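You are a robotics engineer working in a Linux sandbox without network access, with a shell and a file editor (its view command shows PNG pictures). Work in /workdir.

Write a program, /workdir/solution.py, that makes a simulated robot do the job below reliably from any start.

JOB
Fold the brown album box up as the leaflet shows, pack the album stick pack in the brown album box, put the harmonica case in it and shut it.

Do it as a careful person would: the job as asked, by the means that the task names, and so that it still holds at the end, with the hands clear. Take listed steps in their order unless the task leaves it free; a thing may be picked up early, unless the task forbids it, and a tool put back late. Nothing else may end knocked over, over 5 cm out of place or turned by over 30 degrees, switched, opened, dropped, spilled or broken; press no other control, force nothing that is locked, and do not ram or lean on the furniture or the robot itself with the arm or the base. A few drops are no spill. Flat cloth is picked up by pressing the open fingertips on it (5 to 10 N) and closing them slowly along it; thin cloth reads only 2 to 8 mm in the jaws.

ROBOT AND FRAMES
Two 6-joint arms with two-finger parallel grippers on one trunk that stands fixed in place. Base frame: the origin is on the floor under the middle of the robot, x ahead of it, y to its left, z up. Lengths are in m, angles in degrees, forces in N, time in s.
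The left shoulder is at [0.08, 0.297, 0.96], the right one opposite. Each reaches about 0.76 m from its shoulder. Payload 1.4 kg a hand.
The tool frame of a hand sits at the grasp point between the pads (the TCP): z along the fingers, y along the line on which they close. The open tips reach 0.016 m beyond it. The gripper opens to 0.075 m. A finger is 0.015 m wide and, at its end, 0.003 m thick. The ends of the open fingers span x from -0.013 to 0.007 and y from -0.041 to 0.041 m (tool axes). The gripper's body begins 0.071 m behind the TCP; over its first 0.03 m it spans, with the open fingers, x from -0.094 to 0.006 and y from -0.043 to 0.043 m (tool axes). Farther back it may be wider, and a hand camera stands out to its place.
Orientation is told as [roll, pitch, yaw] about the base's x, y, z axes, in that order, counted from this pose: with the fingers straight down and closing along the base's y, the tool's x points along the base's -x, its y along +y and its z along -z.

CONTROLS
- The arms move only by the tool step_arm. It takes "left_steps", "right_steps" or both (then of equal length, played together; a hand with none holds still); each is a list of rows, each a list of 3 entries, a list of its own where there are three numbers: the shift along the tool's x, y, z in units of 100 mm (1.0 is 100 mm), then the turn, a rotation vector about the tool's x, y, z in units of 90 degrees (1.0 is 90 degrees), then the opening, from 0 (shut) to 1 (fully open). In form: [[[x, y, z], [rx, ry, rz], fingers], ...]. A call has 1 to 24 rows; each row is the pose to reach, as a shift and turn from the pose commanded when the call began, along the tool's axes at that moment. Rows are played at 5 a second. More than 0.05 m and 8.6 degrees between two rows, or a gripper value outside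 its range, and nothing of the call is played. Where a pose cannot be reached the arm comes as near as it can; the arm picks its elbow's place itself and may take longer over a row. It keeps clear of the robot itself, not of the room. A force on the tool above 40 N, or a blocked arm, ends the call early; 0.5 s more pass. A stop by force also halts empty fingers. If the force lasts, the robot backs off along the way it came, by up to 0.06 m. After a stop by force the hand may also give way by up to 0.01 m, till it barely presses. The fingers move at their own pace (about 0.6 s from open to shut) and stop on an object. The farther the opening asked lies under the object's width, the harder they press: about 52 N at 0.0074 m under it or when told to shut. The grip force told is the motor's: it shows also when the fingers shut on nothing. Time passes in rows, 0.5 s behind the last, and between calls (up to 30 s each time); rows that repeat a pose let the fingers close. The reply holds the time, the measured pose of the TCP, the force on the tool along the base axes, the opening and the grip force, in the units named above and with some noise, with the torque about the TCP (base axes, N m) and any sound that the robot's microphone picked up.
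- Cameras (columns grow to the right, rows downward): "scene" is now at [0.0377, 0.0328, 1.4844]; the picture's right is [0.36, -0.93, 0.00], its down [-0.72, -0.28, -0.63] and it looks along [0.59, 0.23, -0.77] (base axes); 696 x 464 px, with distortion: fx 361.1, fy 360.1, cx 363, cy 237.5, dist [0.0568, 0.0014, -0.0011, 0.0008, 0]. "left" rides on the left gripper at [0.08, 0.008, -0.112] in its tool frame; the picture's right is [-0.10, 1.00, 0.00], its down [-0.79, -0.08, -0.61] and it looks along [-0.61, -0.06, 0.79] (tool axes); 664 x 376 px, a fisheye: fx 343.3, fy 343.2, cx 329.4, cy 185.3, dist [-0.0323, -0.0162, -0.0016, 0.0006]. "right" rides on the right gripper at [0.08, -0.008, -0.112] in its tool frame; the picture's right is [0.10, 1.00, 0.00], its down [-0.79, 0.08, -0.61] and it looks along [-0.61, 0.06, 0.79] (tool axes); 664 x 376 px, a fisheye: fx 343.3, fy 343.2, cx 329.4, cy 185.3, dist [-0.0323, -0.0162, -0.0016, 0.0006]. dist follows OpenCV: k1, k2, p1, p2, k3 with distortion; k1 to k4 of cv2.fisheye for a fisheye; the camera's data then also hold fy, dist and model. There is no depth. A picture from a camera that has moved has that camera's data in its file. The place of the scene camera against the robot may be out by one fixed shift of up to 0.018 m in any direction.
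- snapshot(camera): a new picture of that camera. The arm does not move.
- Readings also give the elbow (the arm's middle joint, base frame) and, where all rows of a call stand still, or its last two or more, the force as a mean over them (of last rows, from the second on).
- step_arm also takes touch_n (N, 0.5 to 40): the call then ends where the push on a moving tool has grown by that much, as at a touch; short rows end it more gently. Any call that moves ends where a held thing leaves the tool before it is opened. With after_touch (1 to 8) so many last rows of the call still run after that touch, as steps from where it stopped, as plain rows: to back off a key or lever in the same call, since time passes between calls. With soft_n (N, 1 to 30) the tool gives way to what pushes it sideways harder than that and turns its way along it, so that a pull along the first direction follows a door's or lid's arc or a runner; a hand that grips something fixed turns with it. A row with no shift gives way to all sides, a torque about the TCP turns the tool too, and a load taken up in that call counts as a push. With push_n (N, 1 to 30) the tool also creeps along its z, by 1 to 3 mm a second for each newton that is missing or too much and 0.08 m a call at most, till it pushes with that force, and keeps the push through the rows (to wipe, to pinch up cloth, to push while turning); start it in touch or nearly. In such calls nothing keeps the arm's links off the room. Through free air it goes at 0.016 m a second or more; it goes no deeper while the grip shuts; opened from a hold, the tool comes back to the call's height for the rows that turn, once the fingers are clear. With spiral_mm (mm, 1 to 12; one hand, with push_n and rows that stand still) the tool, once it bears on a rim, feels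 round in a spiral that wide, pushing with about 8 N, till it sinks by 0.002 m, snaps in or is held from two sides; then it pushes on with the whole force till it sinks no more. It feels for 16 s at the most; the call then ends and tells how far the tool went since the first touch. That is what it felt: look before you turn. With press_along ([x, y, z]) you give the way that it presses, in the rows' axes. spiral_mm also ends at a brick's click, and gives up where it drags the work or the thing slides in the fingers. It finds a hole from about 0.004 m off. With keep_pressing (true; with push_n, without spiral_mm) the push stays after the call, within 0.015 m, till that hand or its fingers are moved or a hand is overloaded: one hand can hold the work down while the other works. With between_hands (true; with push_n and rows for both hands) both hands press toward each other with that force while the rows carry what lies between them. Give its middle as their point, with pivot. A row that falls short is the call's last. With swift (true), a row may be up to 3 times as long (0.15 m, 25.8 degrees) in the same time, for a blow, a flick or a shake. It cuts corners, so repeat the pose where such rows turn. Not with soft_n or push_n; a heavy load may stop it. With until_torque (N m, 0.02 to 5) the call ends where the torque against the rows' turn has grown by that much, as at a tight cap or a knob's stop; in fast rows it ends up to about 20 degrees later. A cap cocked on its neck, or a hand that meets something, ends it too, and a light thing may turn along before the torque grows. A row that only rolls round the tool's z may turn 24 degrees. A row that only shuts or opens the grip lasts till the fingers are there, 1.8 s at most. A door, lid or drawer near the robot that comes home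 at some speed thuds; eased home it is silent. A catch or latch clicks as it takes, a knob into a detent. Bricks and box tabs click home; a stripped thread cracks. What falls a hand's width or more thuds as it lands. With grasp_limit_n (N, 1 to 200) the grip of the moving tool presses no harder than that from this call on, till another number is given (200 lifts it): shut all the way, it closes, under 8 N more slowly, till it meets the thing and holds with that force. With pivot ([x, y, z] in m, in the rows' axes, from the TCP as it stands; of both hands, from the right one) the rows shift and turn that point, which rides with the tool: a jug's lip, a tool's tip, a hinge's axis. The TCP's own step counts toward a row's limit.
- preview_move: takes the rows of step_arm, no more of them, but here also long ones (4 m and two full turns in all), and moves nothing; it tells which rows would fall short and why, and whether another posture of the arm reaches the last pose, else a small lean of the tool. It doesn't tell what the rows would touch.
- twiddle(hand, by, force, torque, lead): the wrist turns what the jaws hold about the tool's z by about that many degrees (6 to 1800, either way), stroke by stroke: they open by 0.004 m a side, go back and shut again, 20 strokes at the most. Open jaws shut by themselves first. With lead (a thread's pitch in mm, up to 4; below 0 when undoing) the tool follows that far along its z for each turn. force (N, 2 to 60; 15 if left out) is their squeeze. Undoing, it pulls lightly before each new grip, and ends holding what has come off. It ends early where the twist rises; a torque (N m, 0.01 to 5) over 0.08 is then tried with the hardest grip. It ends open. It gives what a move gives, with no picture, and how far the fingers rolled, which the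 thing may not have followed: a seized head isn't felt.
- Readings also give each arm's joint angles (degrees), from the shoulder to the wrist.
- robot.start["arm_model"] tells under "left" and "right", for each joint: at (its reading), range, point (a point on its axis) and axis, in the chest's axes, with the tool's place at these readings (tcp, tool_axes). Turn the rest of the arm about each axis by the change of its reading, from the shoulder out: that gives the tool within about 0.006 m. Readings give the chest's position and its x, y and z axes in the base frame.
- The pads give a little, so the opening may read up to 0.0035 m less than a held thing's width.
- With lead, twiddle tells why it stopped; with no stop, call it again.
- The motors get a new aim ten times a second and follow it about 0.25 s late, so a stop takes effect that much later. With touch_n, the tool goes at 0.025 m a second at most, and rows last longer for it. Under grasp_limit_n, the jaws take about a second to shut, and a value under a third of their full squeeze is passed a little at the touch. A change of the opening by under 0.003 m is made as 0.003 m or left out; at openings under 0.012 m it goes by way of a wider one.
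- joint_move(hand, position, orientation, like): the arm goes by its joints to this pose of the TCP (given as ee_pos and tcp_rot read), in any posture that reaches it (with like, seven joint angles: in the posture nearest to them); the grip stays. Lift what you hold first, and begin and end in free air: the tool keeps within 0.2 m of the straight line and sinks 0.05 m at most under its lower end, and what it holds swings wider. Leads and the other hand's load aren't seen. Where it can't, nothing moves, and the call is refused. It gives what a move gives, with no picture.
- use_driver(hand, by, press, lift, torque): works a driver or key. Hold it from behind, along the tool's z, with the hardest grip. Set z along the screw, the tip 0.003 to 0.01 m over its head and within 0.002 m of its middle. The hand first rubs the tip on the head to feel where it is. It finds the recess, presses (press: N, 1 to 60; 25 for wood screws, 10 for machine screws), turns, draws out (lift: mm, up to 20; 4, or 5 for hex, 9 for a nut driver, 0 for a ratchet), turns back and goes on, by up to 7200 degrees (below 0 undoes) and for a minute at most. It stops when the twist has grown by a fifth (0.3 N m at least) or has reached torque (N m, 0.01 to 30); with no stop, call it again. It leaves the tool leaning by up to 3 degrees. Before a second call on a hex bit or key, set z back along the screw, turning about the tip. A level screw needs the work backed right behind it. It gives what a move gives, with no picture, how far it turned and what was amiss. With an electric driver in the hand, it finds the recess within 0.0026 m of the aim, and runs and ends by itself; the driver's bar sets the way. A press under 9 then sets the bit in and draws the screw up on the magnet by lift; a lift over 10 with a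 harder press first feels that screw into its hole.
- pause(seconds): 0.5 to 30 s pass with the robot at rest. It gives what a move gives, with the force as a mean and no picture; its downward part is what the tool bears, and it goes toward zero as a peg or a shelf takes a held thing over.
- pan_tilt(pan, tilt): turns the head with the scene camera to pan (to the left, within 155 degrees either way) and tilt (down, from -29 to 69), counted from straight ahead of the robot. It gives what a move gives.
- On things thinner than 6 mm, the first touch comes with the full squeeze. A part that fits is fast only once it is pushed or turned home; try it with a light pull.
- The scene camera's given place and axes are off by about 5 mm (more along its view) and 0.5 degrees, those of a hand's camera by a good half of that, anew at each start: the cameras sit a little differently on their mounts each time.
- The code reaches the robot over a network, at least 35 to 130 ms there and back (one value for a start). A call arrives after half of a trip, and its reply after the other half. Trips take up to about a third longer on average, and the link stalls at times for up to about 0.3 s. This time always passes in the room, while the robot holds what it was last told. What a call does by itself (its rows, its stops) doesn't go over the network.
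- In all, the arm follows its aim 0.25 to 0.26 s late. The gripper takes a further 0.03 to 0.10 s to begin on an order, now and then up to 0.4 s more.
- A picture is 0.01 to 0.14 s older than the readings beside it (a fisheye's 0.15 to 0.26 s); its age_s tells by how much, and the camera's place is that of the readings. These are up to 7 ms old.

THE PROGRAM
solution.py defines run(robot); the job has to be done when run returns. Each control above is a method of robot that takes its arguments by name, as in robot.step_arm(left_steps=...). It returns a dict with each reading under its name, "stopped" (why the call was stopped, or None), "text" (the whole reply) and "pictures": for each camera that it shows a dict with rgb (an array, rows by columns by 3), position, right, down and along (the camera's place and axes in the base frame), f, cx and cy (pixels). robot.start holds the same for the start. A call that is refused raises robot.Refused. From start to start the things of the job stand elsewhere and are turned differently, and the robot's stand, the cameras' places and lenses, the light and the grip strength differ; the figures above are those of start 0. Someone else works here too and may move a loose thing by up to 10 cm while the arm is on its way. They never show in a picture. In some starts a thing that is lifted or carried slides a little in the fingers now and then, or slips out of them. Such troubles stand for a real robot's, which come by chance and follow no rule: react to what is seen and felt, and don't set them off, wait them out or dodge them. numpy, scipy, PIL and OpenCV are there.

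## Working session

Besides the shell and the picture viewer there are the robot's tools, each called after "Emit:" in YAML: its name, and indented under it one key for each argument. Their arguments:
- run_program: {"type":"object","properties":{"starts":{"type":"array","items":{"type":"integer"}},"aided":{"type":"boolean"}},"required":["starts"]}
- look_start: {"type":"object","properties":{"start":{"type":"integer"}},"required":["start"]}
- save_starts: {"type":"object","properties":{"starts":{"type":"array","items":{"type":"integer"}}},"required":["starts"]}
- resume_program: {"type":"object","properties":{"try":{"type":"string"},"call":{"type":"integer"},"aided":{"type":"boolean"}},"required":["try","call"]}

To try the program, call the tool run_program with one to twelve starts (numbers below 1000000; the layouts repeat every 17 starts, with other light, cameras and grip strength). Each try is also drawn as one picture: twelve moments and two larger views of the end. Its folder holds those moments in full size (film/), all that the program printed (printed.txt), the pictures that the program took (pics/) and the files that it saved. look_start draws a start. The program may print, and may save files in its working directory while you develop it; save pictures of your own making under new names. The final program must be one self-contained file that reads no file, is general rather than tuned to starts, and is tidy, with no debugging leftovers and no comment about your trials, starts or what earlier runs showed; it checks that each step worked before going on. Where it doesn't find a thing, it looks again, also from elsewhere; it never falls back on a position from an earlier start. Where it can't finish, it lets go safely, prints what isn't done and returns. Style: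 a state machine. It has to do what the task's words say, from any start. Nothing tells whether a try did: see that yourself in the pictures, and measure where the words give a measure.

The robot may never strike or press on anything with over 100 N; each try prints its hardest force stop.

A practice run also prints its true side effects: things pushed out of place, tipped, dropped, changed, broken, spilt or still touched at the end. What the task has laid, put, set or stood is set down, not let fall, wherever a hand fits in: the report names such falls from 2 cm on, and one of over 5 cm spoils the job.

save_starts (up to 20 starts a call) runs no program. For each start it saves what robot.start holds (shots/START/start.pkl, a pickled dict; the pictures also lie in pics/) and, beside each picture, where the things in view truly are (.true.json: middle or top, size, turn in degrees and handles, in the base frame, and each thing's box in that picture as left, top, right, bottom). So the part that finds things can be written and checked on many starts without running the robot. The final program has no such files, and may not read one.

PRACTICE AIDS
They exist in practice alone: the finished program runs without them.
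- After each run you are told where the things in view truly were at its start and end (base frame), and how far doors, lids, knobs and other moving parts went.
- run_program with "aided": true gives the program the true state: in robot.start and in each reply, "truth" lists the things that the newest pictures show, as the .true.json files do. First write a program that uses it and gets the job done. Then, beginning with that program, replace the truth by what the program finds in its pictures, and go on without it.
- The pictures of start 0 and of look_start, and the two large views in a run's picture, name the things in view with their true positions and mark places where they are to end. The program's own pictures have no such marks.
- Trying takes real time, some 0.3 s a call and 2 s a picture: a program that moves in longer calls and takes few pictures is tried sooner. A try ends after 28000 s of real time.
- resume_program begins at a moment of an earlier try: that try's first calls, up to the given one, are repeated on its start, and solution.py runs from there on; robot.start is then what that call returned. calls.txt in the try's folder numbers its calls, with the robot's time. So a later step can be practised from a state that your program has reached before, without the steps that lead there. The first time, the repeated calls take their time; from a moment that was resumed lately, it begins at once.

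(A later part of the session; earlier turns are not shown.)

Emit:
run_program:
  starts: [9,10,11,12,13,14,15,16]
  aided: true

```text
start 9: the program ran to its end; ended at 7 s after 8 calls; force stops 0; side effects: none; picture: runs/018_start9/film.png
truly, at the start (base frame, m): brown album box middle [0.468, 0.118, 0.741], turned 30.0 degrees; album stick pack middle [0.681, -0.094, 0.749], turned 44.0 degrees; brown album box inside top [0.468, 0.12, 0.743], turned 30.0 degrees; harmonica case middle [0.688, 0.019, 0.751], turned -131.0 degrees; brown album box left back ear middle [0.311, 0.148, 0.741], turned to 0.0 degrees (shut 90.0, open 0.0); brown album box back wall middle [0.415, 0.21, 0.741], turned to -0.0 degrees (shut 90.0, open 0.0); brown album box left lid wing middle [0.266, 0.244, 0.741], turned to 0.0 degrees (shut 90.0, open 0.0); brown album box lid middle [0.363, 0.297, 0.741], turned to 0.0 degrees (shut 90.0, open 0.0); brown album box left side middle [0.364, 0.057, 0.741], turned to 0.0 degrees (shut 90.0, open 0.0); brown album box lid flap middle [0.315, 0.38, 0.741], turned to 0.0 degrees (shut 90.0, open 0.0); brown album box right back ear middle [0.519, 0.271, 0.741], turned to 0.0 degrees (shut 90.0, open 0.0); brown album box right lid wing middle [0.457, 0.356, 0.741], turned to 0.0 degrees (shut 90.0, open 0.0); brown album box right side middle [0.573, 0.18, 0.741], turned to 0.0 degrees (shut 90.0, open 0.0); brown album box left front ear middle [0.418, -0.036, 0.741], turned to -0.0 degrees (shut 90.0, open 0.0); brown album box front wall middle [0.522, 0.027, 0.741], turned to -0.0 degrees (shut 90.0, open 0.0); brown album box wall top middle [0.536, 0.003, 0.741], turned to -0.0 degrees (shut 90.0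, open 0.0)
truly, at the end (base frame, m): brown album box middle [0.468, 0.118, 0.741], turned 30.0 degrees; album stick pack middle [0.681, -0.094, 0.749], turned 44.0 degrees; brown album box inside top [0.468, 0.12, 0.743], turned 30.0 degrees; harmonica case middle [0.688, 0.019, 0.751], turned -131.0 degrees; brown album box lid flap middle [0.315, 0.38, 0.741], turned to 0.0 degrees (shut 90.0, open 0.0); teal band t-shirt middle [0.183, 0.775, 0.776], its own corners (two of the hem, then the upper outer ends) [[0.124, 0.828, 0.745], [0.18, 0.783, 0.745], [0.148, 0.671, 0.745], [0.198, 0.868, 0.745]], the middle of its top edge [0.226, 0.699, 0.749], 21% lying open; shirt basket middle [0.174, 0.771, 0.785], turned -135.0 degrees; brown album box lid middle [0.363, 0.297, 0.741], turned to 0.0 degrees (shut 90.0, open 0.0); brown album box left lid wing middle [0.266, 0.244, 0.741], turned to 0.0 degrees (shut 90.0, open 0.0); brown album box right lid wing middle [0.457, 0.356, 0.741], turned to 0.0 degrees (shut 90.0, open 0.0); brown album box back wall middle [0.415, 0.21, 0.741], turned to -0.0 degrees (shut 90.0, open 0.0)
truly, parts that move: brown album box left back ear turns from 90 (shut) to 0 (open) degrees: 0 at the start, 0 to 0 on the way, 0 at the end; brown album box back wall turns from 90 (shut) to 0 (open) degrees: -0 at the start, -0 to -0 on the way, -0 at the end; brown album box left lid wing turns from 90 (shut) to 0 (open) degrees: 0 at the start, 0 to 0 on the way, 0 at the end; brown album box lid turns from 90 (shut) to 0 (open) degrees: 0 at the start, 0 to 0 on the way, 0 at the end; brown album box left side turns from 90 (shut) to 0 (open) degrees: 0 at the start, 0 to 0 on the way, 0 at the end; brown album box lid flap turns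 from 90 (shut) to 0 (open) degrees: 0 at the start, 0 to 0 on the way, 0 at the end; brown album box right back ear turns from 90 (shut) to 0 (open) degrees: 0 at the start, 0 to 0 on the way, 0 at the end; brown album box right lid wing turns from 90 (shut) to 0 (open) degrees: 0 at the start, 0 to 0 on the way, 0 at the end

start 10: the program ran to its end; ended at 7 s after 8 calls; force stops 0; side effects: none; picture: runs/018_start10/film.png
truly, at the start (base frame, m): brown album box middle [0.396, 0.147, 0.741], turned 2.0 degrees; album stick pack middle [0.41, -0.117, 0.749], turned -62.0 degrees; brown album box inside top [0.396, 0.149, 0.743], turned 2.0 degrees; harmonica case middle [0.539, -0.065, 0.751], turned 98.0 degrees; brown album box back wall middle [0.393, 0.253, 0.741], turned to -0.0 degrees (shut 90.0, open 0.0); brown album box left side middle [0.275, 0.144, 0.741], turned to 0.0 degrees (shut 90.0, open 0.0); brown album box left back ear middle [0.272, 0.249, 0.741], turned to 0.0 degrees (shut 90.0, open 0.0); brown album box front wall middle [0.399, 0.041, 0.741], turned to -0.0 degrees (shut 90.0, open 0.0); brown album box lid middle [0.39, 0.354, 0.741], turned to 0.0 degrees (shut 90.0, open 0.0); brown album box left front ear middle [0.278, 0.036, 0.741], turned to -0.0 degrees (shut 90.0, open 0.0); brown album box left lid wing middle [0.279, 0.354, 0.741], turned to 0.0 degrees (shut 90.0, open 0.0); brown album box right side middle [0.517, 0.15, 0.741], turned to 0.0 degrees (shut 90.0, open 0.0); brown album box right back ear middle [0.514, 0.256, 0.741], turned to 0.0 degrees (shut 90.0, open 0.0); brown album box wall top middle [0.4, 0.013, 0.741], turned to -0.0 degrees (shut 90.0, open 0.0); brown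 album box inner wall middle [0.401, -0.015, 0.741], turned to 0.0 degrees (shut 90.0, open 0.0); brown album box right lid wing middle [0.501, 0.36, 0.741], turned to 0.0 degrees (shut 90.0, open 0.0)
truly, at the end (base frame, m): brown album box middle [0.396, 0.147, 0.741], turned 2.0 degrees; album stick pack middle [0.41, -0.117, 0.749], turned -62.0 degrees; brown album box inside top [0.396, 0.149, 0.743], turned 2.0 degrees; harmonica case middle [0.539, -0.065, 0.751], turned 98.0 degrees; brown album box left lid wing middle [0.279, 0.354, 0.741], turned to 0.0 degrees (shut 90.0, open 0.0); brown album box lid flap middle [0.388, 0.451, 0.741], turned to 0.0 degrees (shut 90.0, open 0.0); brown album box lid middle [0.39, 0.354, 0.741], turned to 0.0 degrees (shut 90.0, open 0.0); brown album box left back ear middle [0.272, 0.249, 0.741], turned to 0.0 degrees (shut 90.0, open 0.0); brown album box back wall middle [0.393, 0.253, 0.741], turned to -0.0 degrees (shut 90.0, open 0.0); brown album box right lid wing middle [0.501, 0.36, 0.741], turned to 0.0 degrees (shut 90.0, open 0.0); desk mat middle [0.194, -0.844, 0.751], turned 180.0 degrees
truly, parts that move: brown album box back wall turns from 90 (shut) to 0 (open) degrees: -0 at the start, -0 to -0 on the way, -0 at the end; brown album box left side turns from 90 (shut) to 0 (open) degrees: 0 at the start, 0 to 0 on the way, 0 at the end; brown album box left back ear turns from 90 (shut) to 0 (open) degrees: 0 at the start, 0 to 0 on the way, 0 at the end; brown album box front wall turns from 90 (shut) to 0 (open) degrees: -0 at the start, -0 to -0 on the way, -0 at the end; brown album box lid turns from 90 (shut) to 0 (open) degrees: 0 at the start, 0 to 0 on the way, 0 at the end; brown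 album box left front ear turns from 90 (shut) to 0 (open) degrees: -0 at the start, -0 to -0 on the way, -0 at the end; brown album box left lid wing turns from 90 (shut) to 0 (open) degrees: 0 at the start, 0 to 0 on the way, 0 at the end; brown album box right side turns from 90 (shut) to 0 (open) degrees: 0 at the start, 0 to 0 on the way, 0 at the end

start 11: the program ran to its end; ended at 7 s after 8 calls; force stops 0; side effects: none; picture: runs/018_start11/film.png
truly, at the start (base frame, m): brown album box middle [0.4, 0.169, 0.741], turned 61.0 degrees; album stick pack middle [0.555, -0.097, 0.749], turned -173.0 degrees; brown album box inside top [0.398, 0.17, 0.743], turned 61.0 degrees; harmonica case middle [0.646, 0.053, 0.751], turned -166.0 degrees; brown album box back wall middle [0.307, 0.222, 0.741], turned to -0.0 degrees (shut 90.0, open 0.0); brown album box right back ear middle [0.367, 0.327, 0.741], turned to 0.0 degrees (shut 90.0, open 0.0); brown album box lid middle [0.219, 0.271, 0.741], turned to 0.0 degrees (shut 90.0, open 0.0); brown album box right lid wing middle [0.271, 0.369, 0.741], turned to 0.0 degrees (shut 90.0, open 0.0); brown album box right side middle [0.459, 0.275, 0.741], turned to 0.0 degrees (shut 90.0, open 0.0); brown album box left back ear middle [0.248, 0.116, 0.741], turned to 0.0 degrees (shut 90.0, open 0.0); brown album box left lid wing middle [0.162, 0.176, 0.741], turned to 0.0 degrees (shut 90.0, open 0.0); brown album box left side middle [0.34, 0.064, 0.741], turned to 0.0 degrees (shut 90.0, open 0.0); brown album box lid flap middle [0.135, 0.319, 0.741], turned to 0.0 degrees (shut 90.0, open 0.0); brown album box front wall middle [0.492, 0.117, 0.741], turned to -0.0 degrees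 (shut 90.0, open 0.0); brown album box right front ear middle [0.553, 0.222, 0.741], turned to -0.0 degrees (shut 90.0, open 0.0); brown album box wall top middle [0.517, 0.104, 0.741], turned to -0.0 degrees (shut 90.0, open 0.0)
truly, at the end (base frame, m): brown album box middle [0.4, 0.169, 0.741], turned 61.0 degrees; album stick pack middle [0.555, -0.097, 0.749], turned -173.0 degrees; brown album box inside top [0.398, 0.17, 0.743], turned 61.0 degrees; harmonica case middle [0.646, 0.053, 0.751], turned -166.0 degrees; brown album box right lid wing middle [0.271, 0.369, 0.741], turned to 0.0 degrees (shut 90.0, open 0.0); brown album box lid flap middle [0.135, 0.319, 0.741], turned to 0.0 degrees (shut 90.0, open 0.0); brown album box right back ear middle [0.367, 0.327, 0.741], turned to 0.0 degrees (shut 90.0, open 0.0); brown album box lid middle [0.219, 0.271, 0.741], turned to 0.0 degrees (shut 90.0, open 0.0); album box leaflet middle [0.565, 0.459, 0.873], turned -45.0 degrees; brown album box back wall middle [0.307, 0.222, 0.741], turned to -0.0 degrees (shut 90.0, open 0.0); teal band t-shirt middle [0.112, 0.846, 0.776], its own corners (two of the hem, then the upper outer ends) [[0.053, 0.899, 0.745], [0.11, 0.853, 0.745], [0.077, 0.741, 0.745], [0.128, 0.939, 0.745]], the middle of its top edge [0.155, 0.77, 0.749], 21% lying open; brown album box right side middle [0.459, 0.275, 0.741], turned to 0.0 degrees (shut 90.0, open 0.0); shirt basket middle [0.103, 0.841, 0.785], turned -135.0 degrees; brown album box left lid wing middle [0.162, 0.176, 0.741], turned to 0.0 degrees (shut 90.0, open 0.0)
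truly, parts that move: brown album box back wall turns from 90 (shut) to 0 (open) degrees: -0 at the start, -0 to -0 on the way, -0 at the end; brown album box right back ear turns from 90 (shut) to 0 (open) degrees: 0 at the start, 0 to 0 on the way, 0 at the end; brown album box lid turns from 90 (shut) to 0 (open) degrees: 0 at the start, 0 to 0 on the way, 0 at the end; brown album box right lid wing turns from 90 (shut) to 0 (open) degrees: 0 at the start, 0 to 0 on the way, 0 at the end; brown album box right side turns from 90 (shut) to 0 (open) degrees: 0 at the start, 0 to 0 on the way, 0 at the end; brown album box left back ear turns from 90 (shut) to 0 (open) degrees: 0 at the start, 0 to 0 on the way, 0 at the end; brown album box left lid wing turns from 90 (shut) to 0 (open) degrees: 0 at the start, 0 to 0 on the way, 0 at the end; brown album box left side turns from 90 (shut) to 0 (open) degrees: 0 at the start, 0 to 0 on the way, 0 at the end

start 12: the program ran to its end; ended at 9 s after 8 calls; force stops 0; side effects: none; picture: runs/018_start12/film.png
truly, at the start (base frame, m): brown album box middle [0.347, 0.128, 0.741], turned 41.0 degrees; album stick pack middle [0.537, -0.05, 0.749], turned 77.0 degrees; brown album box inside top [0.346, 0.129, 0.743], turned 41.0 degrees; harmonica case middle [0.631, 0.054, 0.751], turned -36.0 degrees; brown album box back wall middle [0.277, 0.208, 0.741], turned to -0.0 degrees (shut 90.0, open 0.0); brown album box right side middle [0.438, 0.208, 0.741], turned to 0.0 degrees (shut 90.0, open 0.0); brown album box right back ear middle [0.368, 0.287, 0.741], turned to 0.0 degrees (shut 90.0, open 0.0); brown album box left front ear middle [0.326, -0.033, 0.741], turned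 to -0.0 degrees (shut 90.0, open 0.0); brown album box front wall middle [0.417, 0.048, 0.741], turned to -0.0 degrees (shut 90.0, open 0.0); brown album box left side middle [0.256, 0.048, 0.741], turned to 0.0 degrees (shut 90.0, open 0.0); brown album box lid middle [0.21, 0.284, 0.741], turned to 0.0 degrees (shut 90.0, open 0.0); brown album box right front ear middle [0.509, 0.127, 0.741], turned to -0.0 degrees (shut 90.0, open 0.0); brown album box left back ear middle [0.186, 0.128, 0.741], turned to 0.0 degrees (shut 90.0, open 0.0); brown album box wall top middle [0.435, 0.027, 0.741], turned to -0.0 degrees (shut 90.0, open 0.0); brown album box right lid wing middle [0.292, 0.359, 0.741], turned to 0.0 degrees (shut 90.0, open 0.0); brown album box inner wall middle [0.453, 0.006, 0.741], turned to 0.0 degrees (shut 90.0, open 0.0)
truly, at the end (base frame, m): brown album box middle [0.347, 0.128, 0.741], turned 41.0 degrees; album stick pack middle [0.537, -0.05, 0.749], turned 77.0 degrees; brown album box inside top [0.346, 0.129, 0.743], turned 41.0 degrees; harmonica case middle [0.631, 0.054, 0.751], turned -36.0 degrees; brown album box right lid wing middle [0.292, 0.359, 0.741], turned to 0.0 degrees (shut 90.0, open 0.0); brown album box lid flap middle [0.147, 0.356, 0.741], turned to 0.0 degrees (shut 90.0, open 0.0); brown album box lid middle [0.21, 0.284, 0.741], turned to 0.0 degrees (shut 90.0, open 0.0); album box leaflet middle [0.53, 0.424, 0.873], turned -45.0 degrees; brown album box right back ear middle [0.368, 0.287, 0.741], turned to 0.0 degrees (shut 90.0, open 0.0); teal band t-shirt middle [0.077, 0.811, 0.776], its own corners (two of the hem, then the upper outer ends) [[0.017, 0.863, 0.745], [0.074, 0.818, 0.745], [0.042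, 0.706, 0.745], [0.092, 0.904, 0.745]], the middle of its top edge [0.12, 0.735, 0.749], 21% lying open; shirt basket middle [0.068, 0.806, 0.785], turned -135.0 degrees; brown album box back wall middle [0.277, 0.208, 0.741], turned to -0.0 degrees (shut 90.0, open 0.0); brown album box left lid wing middle [0.125, 0.213, 0.741], turned to 0.0 degrees (shut 90.0, open 0.0)
truly, parts that move: brown album box back wall turns from 90 (shut) to 0 (open) degrees: -0 at the start, -0 to -0 on the way, -0 at the end; brown album box right side turns from 90 (shut) to 0 (open) degrees: 0 at the start, 0 to 0 on the way, 0 at the end; brown album box right back ear turns from 90 (shut) to 0 (open) degrees: 0 at the start, 0 to 0 on the way, 0 at the end; brown album box left front ear turns from 90 (shut) to 0 (open) degrees: -0 at the start, -0 to -0 on the way, -0 at the end; brown album box front wall turns from 90 (shut) to 0 (open) degrees: -0 at the start, -0 to -0 on the way, -0 at the end; brown album box left side turns from 90 (shut) to 0 (open) degrees: 0 at the start, 0 to 0 on the way, 0 at the end; brown album box lid turns from 90 (shut) to 0 (open) degrees: 0 at the start, 0 to 0 on the way, 0 at the end; brown album box right front ear turns from 90 (shut) to 0 (open) degrees: -0 at the start, -0 to -0 on the way, -0 at the end

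start 13: the program ran to its end; ended at 7 s after 8 calls; force stops 0; side effects: none; picture: runs/018_start13/film.png
truly, at the start (base frame, m): brown album box middle [0.414, 0.234, 0.741], turned 37.0 degrees; album stick pack middle [0.547, 0.004, 0.749], turned 61.0 degrees; brown album box inside top [0.413, 0.235, 0.743], turned 37.0 degrees; harmonica case middle [0.652, 0.072, 0.751], turned -22.0 degrees; brown album box back wall middle [0.35, 0.318, 0.741], turned to -0.0 degrees (shut 90.0, open 0.0); brown album box left back ear middle [0.254, 0.244, 0.741], turned to 0.0 degrees (shut 90.0, open 0.0); brown album box left side middle [0.318, 0.16, 0.741], turned to 0.0 degrees (shut 90.0, open 0.0); brown album box lid middle [0.289, 0.399, 0.741], turned to 0.0 degrees (shut 90.0, open 0.0); brown album box left lid wing middle [0.199, 0.334, 0.741], turned to 0.0 degrees (shut 90.0, open 0.0); brown album box right back ear middle [0.446, 0.391, 0.741], turned to 0.0 degrees (shut 90.0, open 0.0); brown album box right side middle [0.511, 0.307, 0.741], turned to 0.0 degrees (shut 90.0, open 0.0); brown album box right lid wing middle [0.375, 0.468, 0.741], turned to 0.0 degrees (shut 90.0, open 0.0); brown album box front wall middle [0.479, 0.149, 0.741], turned to -0.0 degrees (shut 90.0, open 0.0); brown album box left front ear middle [0.383, 0.075, 0.741], turned to -0.0 degrees (shut 90.0, open 0.0); brown album box lid flap middle [0.23, 0.475, 0.741], turned to 0.0 degrees (shut 90.0, open 0.0); brown album box wall top middle [0.496, 0.127, 0.741], turned to -0.0 degrees (shut 90.0, open 0.0)
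truly, at the end (base frame, m): brown album box middle [0.414, 0.234, 0.741], turned 37.0 degrees; album stick pack middle [0.547, 0.004, 0.749], turned 61.0 degrees; brown album box inside top [0.413, 0.235, 0.743], turned 37.0 degrees; harmonica case middle [0.652, 0.072, 0.751], turned -22.0 degrees; brown album box lid flap middle [0.23, 0.475, 0.741], turned to 0.0 degrees (shut 90.0, open 0.0); brown album box lid middle [0.289, 0.399, 0.741], turned to 0.0 degrees (shut 90.0, open 0.0); brown album box right lid wing middle [0.375, 0.468, 0.741], turned to 0.0 degrees (shut 90.0, open 0.0); brown album box left lid wing middle [0.199, 0.334, 0.741], turned to 0.0 degrees (shut 90.0, open 0.0); brown album box back wall middle [0.35, 0.318, 0.741], turned to -0.0 degrees (shut 90.0, open 0.0); brown album box right back ear middle [0.446, 0.391, 0.741], turned to 0.0 degrees (shut 90.0, open 0.0); brown album box left back ear middle [0.254, 0.244, 0.741], turned to 0.0 degrees (shut 90.0, open 0.0); album box leaflet middle [0.565, 0.46, 0.873], turned -45.0 degrees; teal band t-shirt middle [0.112, 0.846, 0.776], its own corners (two of the hem, then the upper outer ends) [[0.053, 0.899, 0.745], [0.109, 0.853, 0.745], [0.077, 0.741, 0.745], [0.127, 0.939, 0.745]], the middle of its top edge [0.155, 0.77, 0.749], 21% lying open; shirt basket middle [0.103, 0.841, 0.785], turned -135.0 degrees; brown album box right side middle [0.511, 0.307, 0.741], turned to 0.0 degrees (shut 90.0, open 0.0); brown album box left side middle [0.318, 0.16, 0.741], turned to 0.0 degrees (shut 90.0, open 0.0)
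truly, parts that move: brown album box back wall turns from 90 (shut) to 0 (open) degrees: -0 at the start, -0 to -0 on the way, -0 at the end; brown album box left back ear turns from 90 (shut) to 0 (open) degrees: 0 at the start, 0 to 0 on the way, 0 at the end; brown album box left side turns from 90 (shut) to 0 (open) degrees: 0 at the start, 0 to 0 on the way, 0 at the end; brown album box lid turns from 90 (shut) to 0 (open) degrees: 0 at the start, 0 to 0 on the way, 0 at the end; brown album box left lid wing turns from 90 (shut) to 0 (open) degrees: 0 at the start, 0 to 0 on the way, 0 at the end; brown album box right back ear turns from 90 (shut) to 0 (open) degrees: 0 at the start, 0 to 0 on the way, 0 at the end; brown album box right side turns from 90 (shut) to 0 (open) degrees: 0 at the start, 0 to 0 on the way, 0 at the end; brown album box right lid wing turns from 90 (shut) to 0 (open) degrees: 0 at the start, 0 to 0 on the way, 0 at the end

start 14: the program ran to its end; ended at 8 s after 8 calls; force stops 0; side effects: none; picture: runs/018_start14/film.png
truly, at the start (base frame, m): brown album box middle [0.432, 0.086, 0.741], turned 43.0 degrees; album stick pack middle [0.564, -0.139, 0.749], turned -105.0 degrees; brown album box inside top [0.43, 0.088, 0.743], turned 43.0 degrees; harmonica case middle [0.692, -0.058, 0.751], turned 138.0 degrees; brown album box back wall middle [0.359, 0.164, 0.741], turned to -0.0 degrees (shut 90.0, open 0.0); brown album box left back ear middle [0.271, 0.08, 0.741], turned to 0.0 degrees (shut 90.0, open 0.0); brown album box lid middle [0.289, 0.237, 0.741], turned to 0.0 degrees (shut 90.0, open 0.0); brown album box left lid wing middle [0.207, 0.163, 0.741], turned to 0.0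 degrees (shut 90.0, open 0.0); brown album box left side middle [0.343, 0.003, 0.741], turned to 0.0 degrees (shut 90.0, open 0.0); brown album box left front ear middle [0.417, -0.075, 0.741], turned to -0.0 degrees (shut 90.0, open 0.0); brown album box right back ear middle [0.447, 0.246, 0.741], turned to 0.0 degrees (shut 90.0, open 0.0); brown album box lid flap middle [0.223, 0.307, 0.741], turned to 0.0 degrees (shut 90.0, open 0.0); brown album box right lid wing middle [0.368, 0.315, 0.741], turned to 0.0 degrees (shut 90.0, open 0.0); brown album box right side middle [0.52, 0.169, 0.741], turned to 0.0 degrees (shut 90.0, open 0.0); brown album box front wall middle [0.505, 0.009, 0.741], turned to -0.0 degrees (shut 90.0, open 0.0); brown album box wall top middle [0.524, -0.011, 0.741], turned to -0.0 degrees (shut 90.0, open 0.0)
truly, at the end (base frame, m): brown album box middle [0.432, 0.086, 0.741], turned 43.0 degrees; album stick pack middle [0.564, -0.139, 0.749], turned -105.0 degrees; brown album box inside top [0.43, 0.088, 0.743], turned 43.0 degrees; harmonica case middle [0.692, -0.058, 0.751], turned 138.0 degrees; shirt basket middle [0.138, 0.735, 0.785], turned -135.0 degrees; brown album box lid flap middle [0.223, 0.307, 0.741], turned to 0.0 degrees (shut 90.0, open 0.0); brown album box right lid wing middle [0.368, 0.315, 0.741], turned to 0.0 degrees (shut 90.0, open 0.0); brown album box lid middle [0.289, 0.237, 0.741], turned to 0.0 degrees (shut 90.0, open 0.0); brown album box right back ear middle [0.447, 0.246, 0.741], turned to 0.0 degrees (shut 90.0, open 0.0); brown album box left lid wing middle [0.207, 0.163, 0.741], turned to 0.0 degrees (shut 90.0, open 0.0)
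truly, parts that move: brown album box back wall turns from 90 (shut) to 0 (open) degrees: -0 at the start, -0 to -0 on the way, -0 at the end; brown album box left back ear turns from 90 (shut) to 0 (open) degrees: 0 at the start, 0 to 0 on the way, 0 at the end; brown album box lid turns from 90 (shut) to 0 (open) degrees: 0 at the start, 0 to 0 on the way, 0 at the end; brown album box left lid wing turns from 90 (shut) to 0 (open) degrees: 0 at the start, 0 to 0 on the way, 0 at the end; brown album box left side turns from 90 (shut) to 0 (open) degrees: 0 at the start, 0 to 0 on the way, 0 at the end; brown album box left front ear turns from 90 (shut) to 0 (open) degrees: -0 at the start, -0 to -0 on the way, -0 at the end; brown album box right back ear turns from 90 (shut) to 0 (open) degrees: 0 at the start, 0 to 0 on the way, 0 at the end; brown album box lid flap turns from 90 (shut) to 0 (open) degrees: 0 at the start, 0 to 0 on the way, 0 at the end

start 15: the program ran to its end; ended at 8 s after 8 calls; force stops 0; side effects: none; picture: runs/018_start15/film.png
truly, at the start (base frame, m): brown album box middle [0.42, 0.071, 0.741], turned 44.0 degrees; album stick pack middle [0.562, -0.223, 0.749], turned 72.0 degrees; brown album box inside top [0.419, 0.072, 0.743], turned 44.0 degrees; harmonica case middle [0.596, -0.094, 0.751], turned 129.0 degrees; brown album box left back ear middle [0.26, 0.062, 0.741], turned to 0.0 degrees (shut 90.0, open 0.0); brown album box left lid wing middle [0.194, 0.144, 0.741], turned to 0.0 degrees (shut 90.0, open 0.0); brown album box back wall middle [0.346, 0.147, 0.741], turned to -0.0 degrees (shut 90.0, open 0.0); brown album box left side middle [0.334, -0.014, 0.741], turned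 to 0.0 degrees (shut 90.0, open 0.0); brown album box lid middle [0.275, 0.219, 0.741], turned to 0.0 degrees (shut 90.0, open 0.0); brown album box lid flap middle [0.208, 0.288, 0.741], turned to 0.0 degrees (shut 90.0, open 0.0); brown album box left front ear middle [0.409, -0.09, 0.741], turned to -0.0 degrees (shut 90.0, open 0.0); brown album box right back ear middle [0.433, 0.231, 0.741], turned to 0.0 degrees (shut 90.0, open 0.0); brown album box right lid wing middle [0.352, 0.299, 0.741], turned to 0.0 degrees (shut 90.0, open 0.0); brown album box front wall middle [0.495, -0.005, 0.741], turned to -0.0 degrees (shut 90.0, open 0.0); brown album box right side middle [0.507, 0.156, 0.741], turned to 0.0 degrees (shut 90.0, open 0.0); brown album box wall top middle [0.514, -0.025, 0.741], turned to -0.0 degrees (shut 90.0, open 0.0)
truly, at the end (base frame, m): brown album box middle [0.42, 0.071, 0.741], turned 44.0 degrees; album stick pack middle [0.562, -0.223, 0.749], turned 72.0 degrees; brown album box inside top [0.419, 0.072, 0.743], turned 44.0 degrees; harmonica case middle [0.596, -0.094, 0.751], turned 129.0 degrees; shirt basket middle [0.103, 0.7, 0.785], turned -135.0 degrees; brown album box lid flap middle [0.208, 0.288, 0.741], turned to 0.0 degrees (shut 90.0, open 0.0); brown album box right lid wing middle [0.352, 0.299, 0.741], turned to 0.0 degrees (shut 90.0, open 0.0); brown album box lid middle [0.275, 0.219, 0.741], turned to 0.0 degrees (shut 90.0, open 0.0); album box leaflet middle [0.565, 0.318, 0.873], turned -45.0 degrees; brown album box right back ear middle [0.433, 0.231, 0.741], turned to 0.0 degrees (shut 90.0, open 0.0)
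truly, parts that move: brown album box left back ear turns from 90 (shut) to 0 (open) degrees: 0 at the start, 0 to 0 on the way, 0 at the end; brown album box left lid wing turns from 90 (shut) to 0 (open) degrees: 0 at the start, 0 to 0 on the way, 0 at the end; brown album box back wall turns from 90 (shut) to 0 (open) degrees: -0 at the start, -0 to -0 on the way, -0 at the end; brown album box left side turns from 90 (shut) to 0 (open) degrees: 0 at the start, 0 to 0 on the way, 0 at the end; brown album box lid turns from 90 (shut) to 0 (open) degrees: 0 at the start, 0 to 0 on the way, 0 at the end; brown album box lid flap turns from 90 (shut) to 0 (open) degrees: 0 at the start, 0 to 0 on the way, 0 at the end; brown album box left front ear turns from 90 (shut) to 0 (open) degrees: -0 at the start, -0 to -0 on the way, -0 at the end; brown album box right back ear turns from 90 (shut) to 0 (open) degrees: 0 at the start, 0 to 0 on the way, 0 at the end

start 16: the program ran to its end; ended at 7 s after 8 calls; force stops 0; side effects: none; picture: runs/018_start16/film.png
truly, at the start (base frame, m): brown album box middle [0.441, 0.158, 0.741], turned 19.0 degrees; album stick pack middle [0.451, -0.157, 0.749], turned 108.0 degrees; brown album box inside top [0.44, 0.16, 0.743], turned 19.0 degrees; harmonica case middle [0.55, -0.161, 0.751], turned -55.0 degrees; brown album box lid flap middle [0.343, 0.446, 0.741], turned to 0.0 degrees (shut 90.0, open 0.0); brown album box left lid wing middle [0.268, 0.322, 0.741], turned to 0.0 degrees (shut 90.0, open 0.0); brown album box lid middle [0.374, 0.355, 0.741], turned to -0.0 degrees (shut 90.0, open 0.0); brown album box right lid wing middle [0.478, 0.393, 0.741], turned to 0.0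 degrees (shut 90.0, open 0.0); brown album box left back ear middle [0.292, 0.22, 0.741], turned to 0.0 degrees (shut 90.0, open 0.0); brown album box back wall middle [0.407, 0.259, 0.741], turned to -0.0 degrees (shut 90.0, open 0.0); brown album box right back ear middle [0.521, 0.297, 0.741], turned to 0.0 degrees (shut 90.0, open 0.0); brown album box left side middle [0.326, 0.119, 0.741], turned to 0.0 degrees (shut 90.0, open 0.0)
truly, at the end (base frame, m): brown album box middle [0.441, 0.158, 0.741], turned 19.0 degrees; album stick pack middle [0.451, -0.157, 0.749], turned 108.0 degrees; brown album box inside top [0.44, 0.16, 0.743], turned 19.0 degrees; harmonica case middle [0.55, -0.161, 0.751], turned -55.0 degrees; brown album box lid flap middle [0.343, 0.446, 0.741], turned to 0.0 degrees (shut 90.0, open 0.0); brown album box left lid wing middle [0.268, 0.322, 0.741], turned to 0.0 degrees (shut 90.0, open 0.0); brown album box lid middle [0.374, 0.355, 0.741], turned to -0.0 degrees (shut 90.0, open 0.0); brown album box right lid wing middle [0.478, 0.393, 0.741], turned to 0.0 degrees (shut 90.0, open 0.0); brown album box left back ear middle [0.292, 0.22, 0.741], turned to 0.0 degrees (shut 90.0, open 0.0); brown album box back wall middle [0.407, 0.259, 0.741], turned to -0.0 degrees (shut 90.0, open 0.0)
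truly, parts that move: brown album box lid flap turns from 90 (shut) to 0 (open) degrees: 0 at the start, 0 to 0 on the way, 0 at the end; brown album box left lid wing turns from 90 (shut) to 0 (open) degrees: 0 at the start, 0 to 0 on the way, 0 at the end; brown album box lid turns from 90 (shut) to 0 (open) degrees: -0 at the start, -0 to -0 on the way, -0 at the end; brown album box right lid wing turns from 90 (shut) to 0 (open) degrees: 0 at the start, 0 to 0 on the way, 0 at the end; brown album box left back ear turns from 90 (shut) to 0 (open) degrees: 0 at the start, 0 to 0 on the way, 0 at the end; brown album box back wall turns from 90 (shut) to 0 (open) degrees: -0 at the start, -0 to -0 on the way, -0 at the end; brown album box right back ear turns from 90 (shut) to 0 (open) degrees: 0 at the start, 0 to 0 on the way, 0 at the end; brown album box left side turns from 90 (shut) to 0 (open) degrees: 0 at the start, 0 to 0 on the way, 0 at the end
```

```bash
cd /workdir/dev; mkdir -p scans; for s in $(seq 0 16); do cp $(ls -d ../runs/01[78]_start$s)/scan.pkl scans/$s.pkl; done
cat > maps.py <<'E'
from lib import *
ims=[]
for s in range(17):
    D=pickle.load(open(f'scans/{s}.pkl','rb')); b=Belief(D['start']); v=View('scene',*D['views'][0]); cam=b.camera(v)[0]
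    res=0.0035; xs=np.arange(0.95,0,-res); ys=np.arange(0.8,-0.42,-res); Y,X=np.meshgrid(ys,xs)
    uv=cam.project(np.stack([X,Y,0*X+TABLE],-1)).astype(np.float32); im=cv2.remap(v.picture['rgb'][:,:,::-1].copy(),uv[...,0],uv[...,1],cv2.INTER_LINEAR)
    px=lambda p:(int((0.8-p[1])/res),int((0.95-p[0])/res))
    for h in ROOT:
        for r,c in((0.48,(0,255,0)),(0.65,(0,0,255))): cv2.circle(im,px(ROOT[h]),int(r/res),c,1)
    cv2.line(im,px((0.168,0.43)),px((0.168,-0.43)),(255,255,0),1); cv2.putText(im,str(s),(5,20),0,0.7,(0,255,255),2); ims.append(im)
ims+= [0*im]*3
cv2.imwrite('/tmp/m.png',np.vstack([np.hstack(ims[i:i+5]) for i in range(0,20,5)]))
E
rm -f /tmp/m.png; python3 maps.py
```

```text
(no output)
```

View /tmp/m.png

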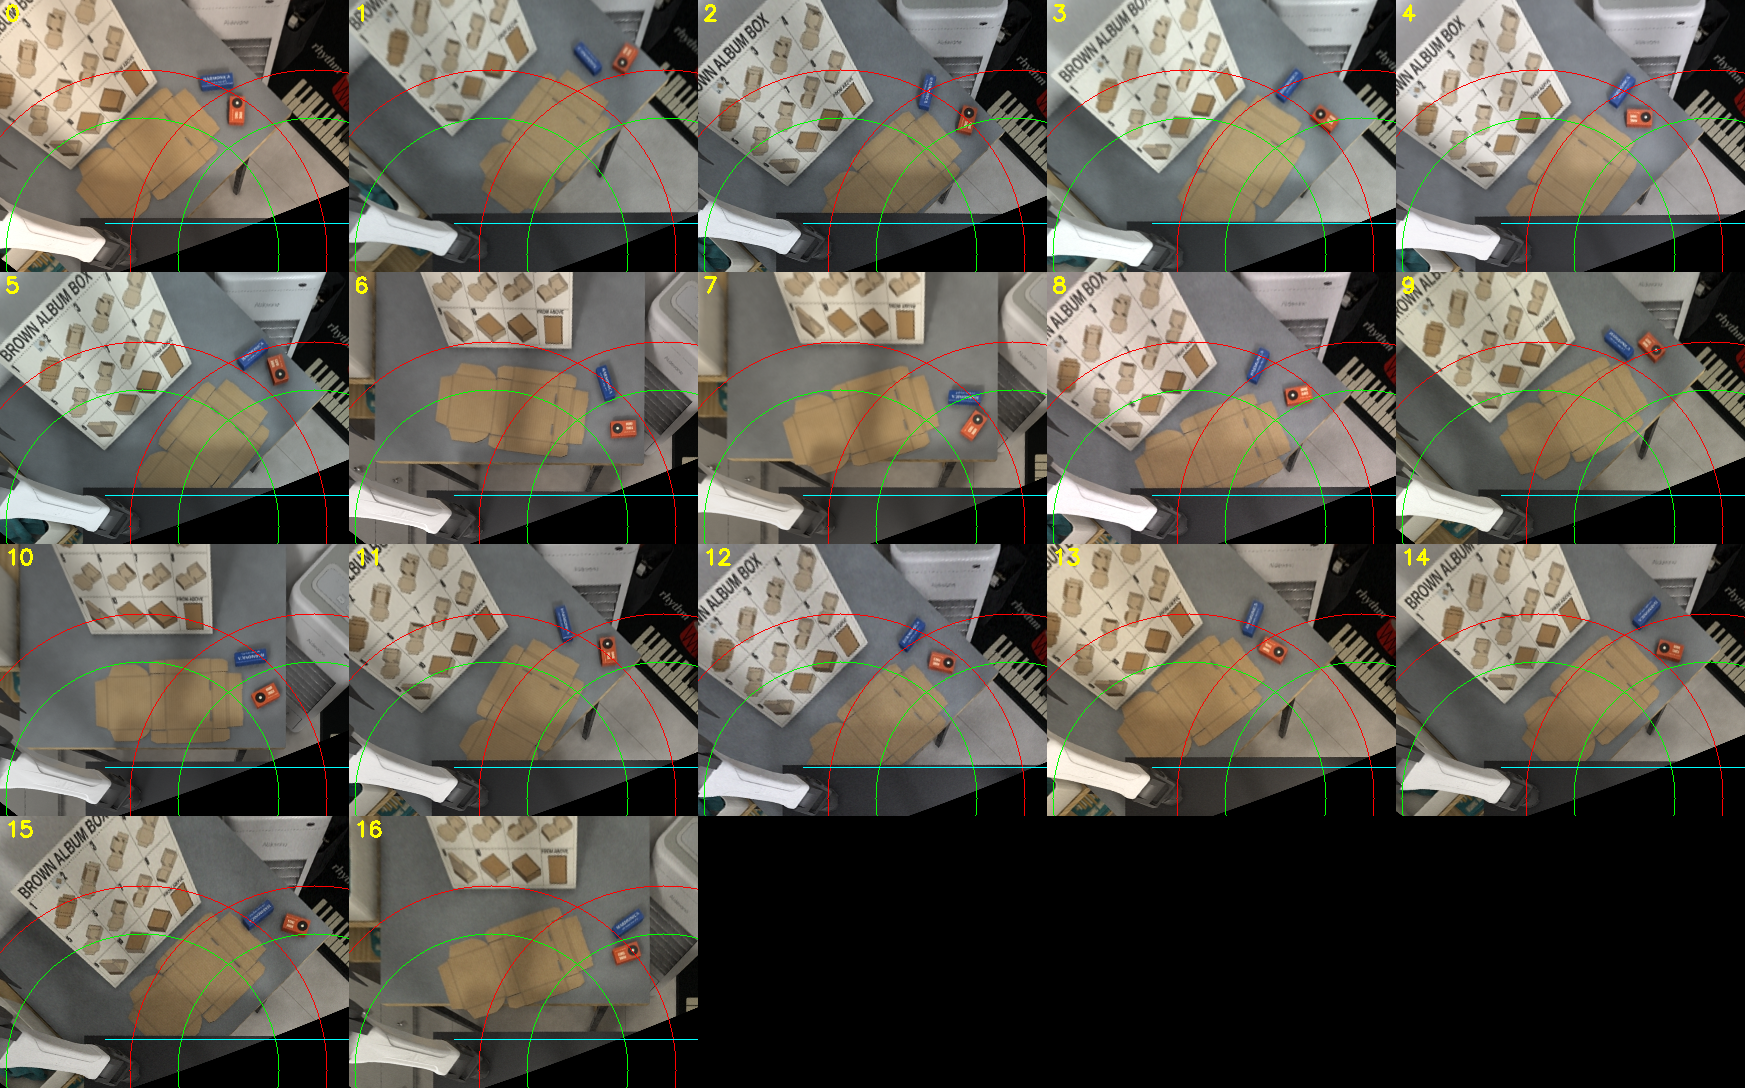

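```bash
cd /workdir/dev; python3 - <<'E'
s=open('xp.py').read()
s=s[:s.index('def mirror')]
s+='''PIV = {'lid flap': (0, 283.7), 'wall top': (0, -130.6), 'front wall': (0, -81.7), 'back wall': (0, 81.7), 'lid': (0, 130.6), 'left side': (-96.6, 0), 'right side': (96.6, 0)}
def truepose(T):
    ks = [k for k in PIV if k in T and abs(T[k]['pivot'][2] - 0.7415) < 0.0016]
    A = np.array([(0, 0)] + [PIV[k] for k in ks]) @ [1, 1j]; Bq = np.array([T['box']['centre'][:2]] + [T[k]['pivot'][:2] for k in ks]) @ [1e3, 1e3j]
    z = ((Bq - Bq.mean()) * np.conj(A - A.mean())).sum() + 6000 * np.exp(1j * T['box']['yaw'] * RAD); z /= abs(z); c = Bq.mean() - z * A.mean()
    return np.array([c.real, c.imag, np.angle(z) / RAD])
def mirror(rig, box=False):
    """copy the true angles (and the box's place) into the belief"""
    b = rig.belief; T = things(rig.reply.get('truth'))
    for k, t in T.items():
        if 'now' in t: b.reset(b.slot(TN[k]), t['now'], 0.05 if abs(t['now']) < 0.3 else 0.5)
    if box and 'box' in T:
        if not hasattr(rig, 'off'): rig.off = b.box - truepose(T)
        b.reset(b.part['box'], truepose(T) + rig.off, [1, 1, 0.4])
'''
open('xp.py','w').write(s)
s=open('e4.py').read(); s=s[:s.index('def run')].replace("'wing': 42.2","'wing': 42.2, 'inner': 49")
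open('pinch.py','w').write(s)
E
cat > e6.py <<'E'
def run(robot):
    rig, b = setup(robot); arm = rig.arms['left']; mirror(rig, True); top = 18
    for crease, along, lean in (('side L', 0, 0), ('side R', 0, 15), ('wing R', 12, 0), ('wing L', -12, 15), ('flap', 0, 25), ('inner', 0, 0)):
        _, flip, lean = max((min(joint_room('left', q.tcp, q.R) for q in (Pinch(b, crease, along, f, l, 22).pose(t, 0.07) for t in (0, top))), f, l) for f in (1, -1) for l in (lean, -lean)); P(crease, _, flip, lean)
        def rep(tag):
            pB = p.pB(arm.width); h = arm.here(pB); A = arm.here((p.xt, -p.sg * arm.width / 2, TIP_Z)).at - p.H; Bv = h.at - p.H
            P(rig.n, tag, 'B', np.array([Bv @ p.u, Bv[2] + 0.0015]) * 1e3, 'A', np.array([A @ p.u, A[2] + 0.0015]) * 1e3, 'th %.1f w %.1f g %.0f' % (rotvec(h.R @ p.Rv.T) @ p.a, arm.width * 1e3, rig.reply['left_grip_force']), ' '.join(x for x in tstate(rig.reply).split() if x.startswith((short(crease), 'box', 'top'))))
        p = Pinch(b, crease, along, flip, lean, 22); L = p.L * 1e3; d = 75 - L - 7
        arm.jump(p.pose(-2.3, 0.075, 0.09)); rig.call('pause', seconds=0.5); look(rig, 'left')
        for N, Fd, Pin in ((3, 7, 1), (6, 10, 2), (10, 15, 4), (14, 20, 6)):
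            p = Pinch(b, crease, along, flip, lean, d); last = p.pose(-2.3, 0.075, 0, 3, twist=0.12); arm.glide(p.pose(-2.3, 0.075, 0.008)); arm.glide(last, speed=0.02)
            p.B[:2] = arm.here(p.pB(arm.width)).at[:2]
            th, w = p.follow(0, 0); g0 = p.pose(-2.3, 0.075, 0, Fd, twist=0.2); g = p.pose(th, w, 0, Fd, w - 0.02, twist=0.2, inward=Pin)
            arm.glide(g0, g, dwell=6, start=last, grasp_limit_n=N); last = g; rep(' N %d squeeze' % N)
            for th in (6, top):
                ph, w = p.lifted(th, 0); g = p.pose(th, w, 0, Fd + N * sin(th) * 0.7, w - 0.02, inward=Pin); arm.glide(g, start=last, spin=25); last = g; rep('   phi %d w %.0f' % (ph, w * 1e3))
            mirror(rig); got = b.angles()[crease]
            g = p.pose(th, 0.075, 0, 5); arm.glide(g, dwell=2, start=last); arm.glide(p.pose(0, 0.075, 0, 1), p.pose(0, 0.075, 0.03), start=g); mirror(rig, True)
            if got > 8: break
        arm.glide(p.pose(0, 0.075, 0.09)); rep('off')
    park(rig, 'left'); rig.view('scene'); P(tstate(rig.reply))
E
./mk.sh xp.py pinch.py e6.py && python3 mock.py 10 7 | tail
```

```text
mock 10 time 276 calls 209
MOCK: out of reach 176 left -3.3 [-31.  77.  14.  91.  88. -48.]
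MOCK: out of reach 207 left -2.2 [-30.  75.  14.  90.  90. -47.]
mock 7 time 277 calls 209
```

Emit:
run_program:
  starts: [10,7]
  aided: true

```text
start 10: the program ran to its end; ended at 289 s after 202 calls; force stops 0; side effects: none; picture: runs/019_start10/film.png
truly, at the start (base frame, m): brown album box middle [0.396, 0.147, 0.741], turned 2.0 degrees; album stick pack middle [0.41, -0.117, 0.749], turned -62.0 degrees; brown album box inside top [0.396, 0.149, 0.743], turned 2.0 degrees; harmonica case middle [0.539, -0.065, 0.751], turned 98.0 degrees; brown album box back wall middle [0.393, 0.253, 0.741], turned to -0.0 degrees (shut 90.0, open 0.0); brown album box left side middle [0.275, 0.144, 0.741], turned to 0.0 degrees (shut 90.0, open 0.0); brown album box left back ear middle [0.272, 0.249, 0.741], turned to 0.0 degrees (shut 90.0, open 0.0); brown album box front wall middle [0.399, 0.041, 0.741], turned to -0.0 degrees (shut 90.0, open 0.0); brown album box lid middle [0.39, 0.354, 0.741], turned to 0.0 degrees (shut 90.0, open 0.0); brown album box left front ear middle [0.278, 0.036, 0.741], turned to -0.0 degrees (shut 90.0, open 0.0); brown album box left lid wing middle [0.279, 0.354, 0.741], turned to 0.0 degrees (shut 90.0, open 0.0); brown album box right side middle [0.517, 0.15, 0.741], turned to 0.0 degrees (shut 90.0, open 0.0); brown album box right back ear middle [0.514, 0.256, 0.741], turned to 0.0 degrees (shut 90.0, open 0.0); brown album box wall top middle [0.4, 0.013, 0.741], turned to -0.0 degrees (shut 90.0, open 0.0); brown album box inner wall middle [0.401, -0.015, 0.741], turned to 0.0 degrees (shut 90.0, open 0.0); brown album box right lid wing middle [0.501, 0.36, 0.741], turned to 0.0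 degrees (shut 90.0, open 0.0)
truly, at the end (base frame, m): brown album box middle [0.363, 0.133, 0.742], turned 7.0 degrees; album stick pack middle [0.41, -0.117, 0.749], turned -62.0 degrees; brown album box inside top [0.363, 0.135, 0.743], turned 7.0 degrees; harmonica case middle [0.539, -0.065, 0.751], turned 98.0 degrees; brown album box lid flap middle [0.327, 0.435, 0.742], turned to -0.0 degrees (shut 90.0, open 0.0); brown album box left lid wing middle [0.229, 0.329, 0.745], turned to 11.2 degrees (shut 90.0, open 0.0); brown album box lid middle [0.339, 0.339, 0.742], turned to 0.0 degrees (shut 90.0, open 0.0); brown album box right lid wing middle [0.448, 0.355, 0.745], turned to 12.0 degrees (shut 90.0, open 0.0); brown album box left back ear middle [0.231, 0.224, 0.742], turned to -0.0 degrees (shut 90.0, open 0.0); brown album box back wall middle [0.351, 0.239, 0.742], turned to -0.0 degrees (shut 90.0, open 0.0); desk mat middle [0.194, -0.844, 0.751], turned 180.0 degrees; brown album box right back ear middle [0.471, 0.252, 0.745], turned to -0.1 degrees (shut 90.0, open 0.0)
truly, parts that move: brown album box back wall turns from 90 (shut) to 0 (open) degrees: -0 at the start, -0.1 to 0.1 on the way, -0 at the end; brown album box left side turns from 90 (shut) to 0 (open) degrees: 0 at the start, 0 to 0.4 on the way, 0.3 at the end; brown album box left back ear turns from 90 (shut) to 0 (open) degrees: 0 at the start, 0 to 0.1 on the way, -0 at the end; brown album box front wall turns from 90 (shut) to 0 (open) degrees: -0 at the start, -0.1 to 0.2 on the way, -0 at the end; brown album box lid turns from 90 (shut) to 0 (open) degrees: 0 at the start, -0.1 to 0.1 on the way, 0 at the end; brown album box left front ear turns from 90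 (shut) to 0 (open) degrees: -0 at the start, -0 to 0.2 on the way, 0.2 at the end; brown album box left lid wing turns from 90 (shut) to 0 (open) degrees: 0 at the start, 0 to 32.1 on the way, 11.2 at the end; brown album box right side turns from 90 (shut) to 0 (open) degrees: 0 at the start, 0 to 11.8 on the way, 8.7 at the end

start 7: the program ran to its end; ended at 267 s after 195 calls; force stops 0; side effects: none; picture: runs/019_start7/film.png
truly, at the start (base frame, m): brown album box middle [0.431, 0.163, 0.741], turned 17.0 degrees; album stick pack middle [0.396, -0.156, 0.749], turned 145.0 degrees; brown album box inside top [0.43, 0.165, 0.743], turned 17.0 degrees; harmonica case middle [0.489, -0.124, 0.751], turned 87.0 degrees; brown album box left back ear middle [0.284, 0.229, 0.741], turned to 0.0 degrees (shut 90.0, open 0.0); brown album box back wall middle [0.4, 0.265, 0.741], turned to -0.0 degrees (shut 90.0, open 0.0); brown album box left side middle [0.315, 0.128, 0.741], turned to 0.0 degrees (shut 90.0, open 0.0); brown album box left lid wing middle [0.264, 0.332, 0.741], turned to 0.0 degrees (shut 90.0, open 0.0); brown album box lid middle [0.371, 0.362, 0.741], turned to -0.0 degrees (shut 90.0, open 0.0); brown album box left front ear middle [0.346, 0.025, 0.741], turned to -0.0 degrees (shut 90.0, open 0.0); brown album box right back ear middle [0.516, 0.3, 0.741], turned to 0.0 degrees (shut 90.0, open 0.0); brown album box front wall middle [0.462, 0.061, 0.741], turned to -0.0 degrees (shut 90.0, open 0.0); brown album box right side middle [0.547, 0.198, 0.741], turned to 0.0 degrees (shut 90.0, open 0.0); brown album box right lid wing middle [0.476, 0.397, 0.741], turned to 0.0 degrees (shut 90.0,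 open 0.0); brown album box lid flap middle [0.343, 0.454, 0.741], turned to 0.0 degrees (shut 90.0, open 0.0); brown album box wall top middle [0.47, 0.035, 0.741], turned to -0.0 degrees (shut 90.0, open 0.0)
truly, at the end (base frame, m): brown album box middle [0.418, 0.154, 0.742], turned 17.0 degrees; album stick pack middle [0.396, -0.156, 0.749], turned 145.0 degrees; brown album box inside top [0.417, 0.155, 0.743], turned 17.0 degrees; harmonica case middle [0.489, -0.124, 0.751], turned 87.0 degrees; brown album box lid flap middle [0.331, 0.445, 0.742], turned to 0.5 degrees (shut 90.0, open 0.0); brown album box left lid wing middle [0.252, 0.324, 0.747], turned to 16.6 degrees (shut 90.0, open 0.0); brown album box lid middle [0.359, 0.352, 0.741], turned to -0.0 degrees (shut 90.0, open 0.0); brown album box right lid wing middle [0.464, 0.387, 0.746], turned to 12.3 degrees (shut 90.0, open 0.0); brown album box left back ear middle [0.272, 0.221, 0.747], turned to 0.1 degrees (shut 90.0, open 0.0); brown album box back wall middle [0.388, 0.256, 0.741], turned to 0.0 degrees (shut 90.0, open 0.0); brown album box right back ear middle [0.503, 0.289, 0.747], turned to 0.2 degrees (shut 90.0, open 0.0)
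truly, parts that move: brown album box left back ear turns from 90 (shut) to 0 (open) degrees: 0 at the start, 0 to 0.2 on the way, 0.1 at the end; brown album box back wall turns from 90 (shut) to 0 (open) degrees: -0 at the start, -0.2 to 0.2 on the way, 0 at the end; brown album box left side turns from 90 (shut) to 0 (open) degrees: 0 at the start, 0 to 34.2 on the way, 12.2 at the end; brown album box left lid wing turns from 90 (shut) to 0 (open) degrees: 0 at the start, -0.8 to 41.1 on the way, 16.6 at the end; brown album box lid turns from 90 (shut) to 0 (open) degrees: -0 at the start, -0.1 to 0.2 on the way, -0 at the end; brown album box left front ear turns from 90 (shut) to 0 (open) degrees: -0 at the start, -0 to 0.1 on the way, 0 at the end; brown album box right back ear turns from 90 (shut) to 0 (open) degrees: 0 at the start, 0 to 0.2 on the way, 0.2 at the end; brown album box front wall turns from 90 (shut) to 0 (open) degrees: -0 at the start, -0 to 0.1 on the way, -0 at the end
```

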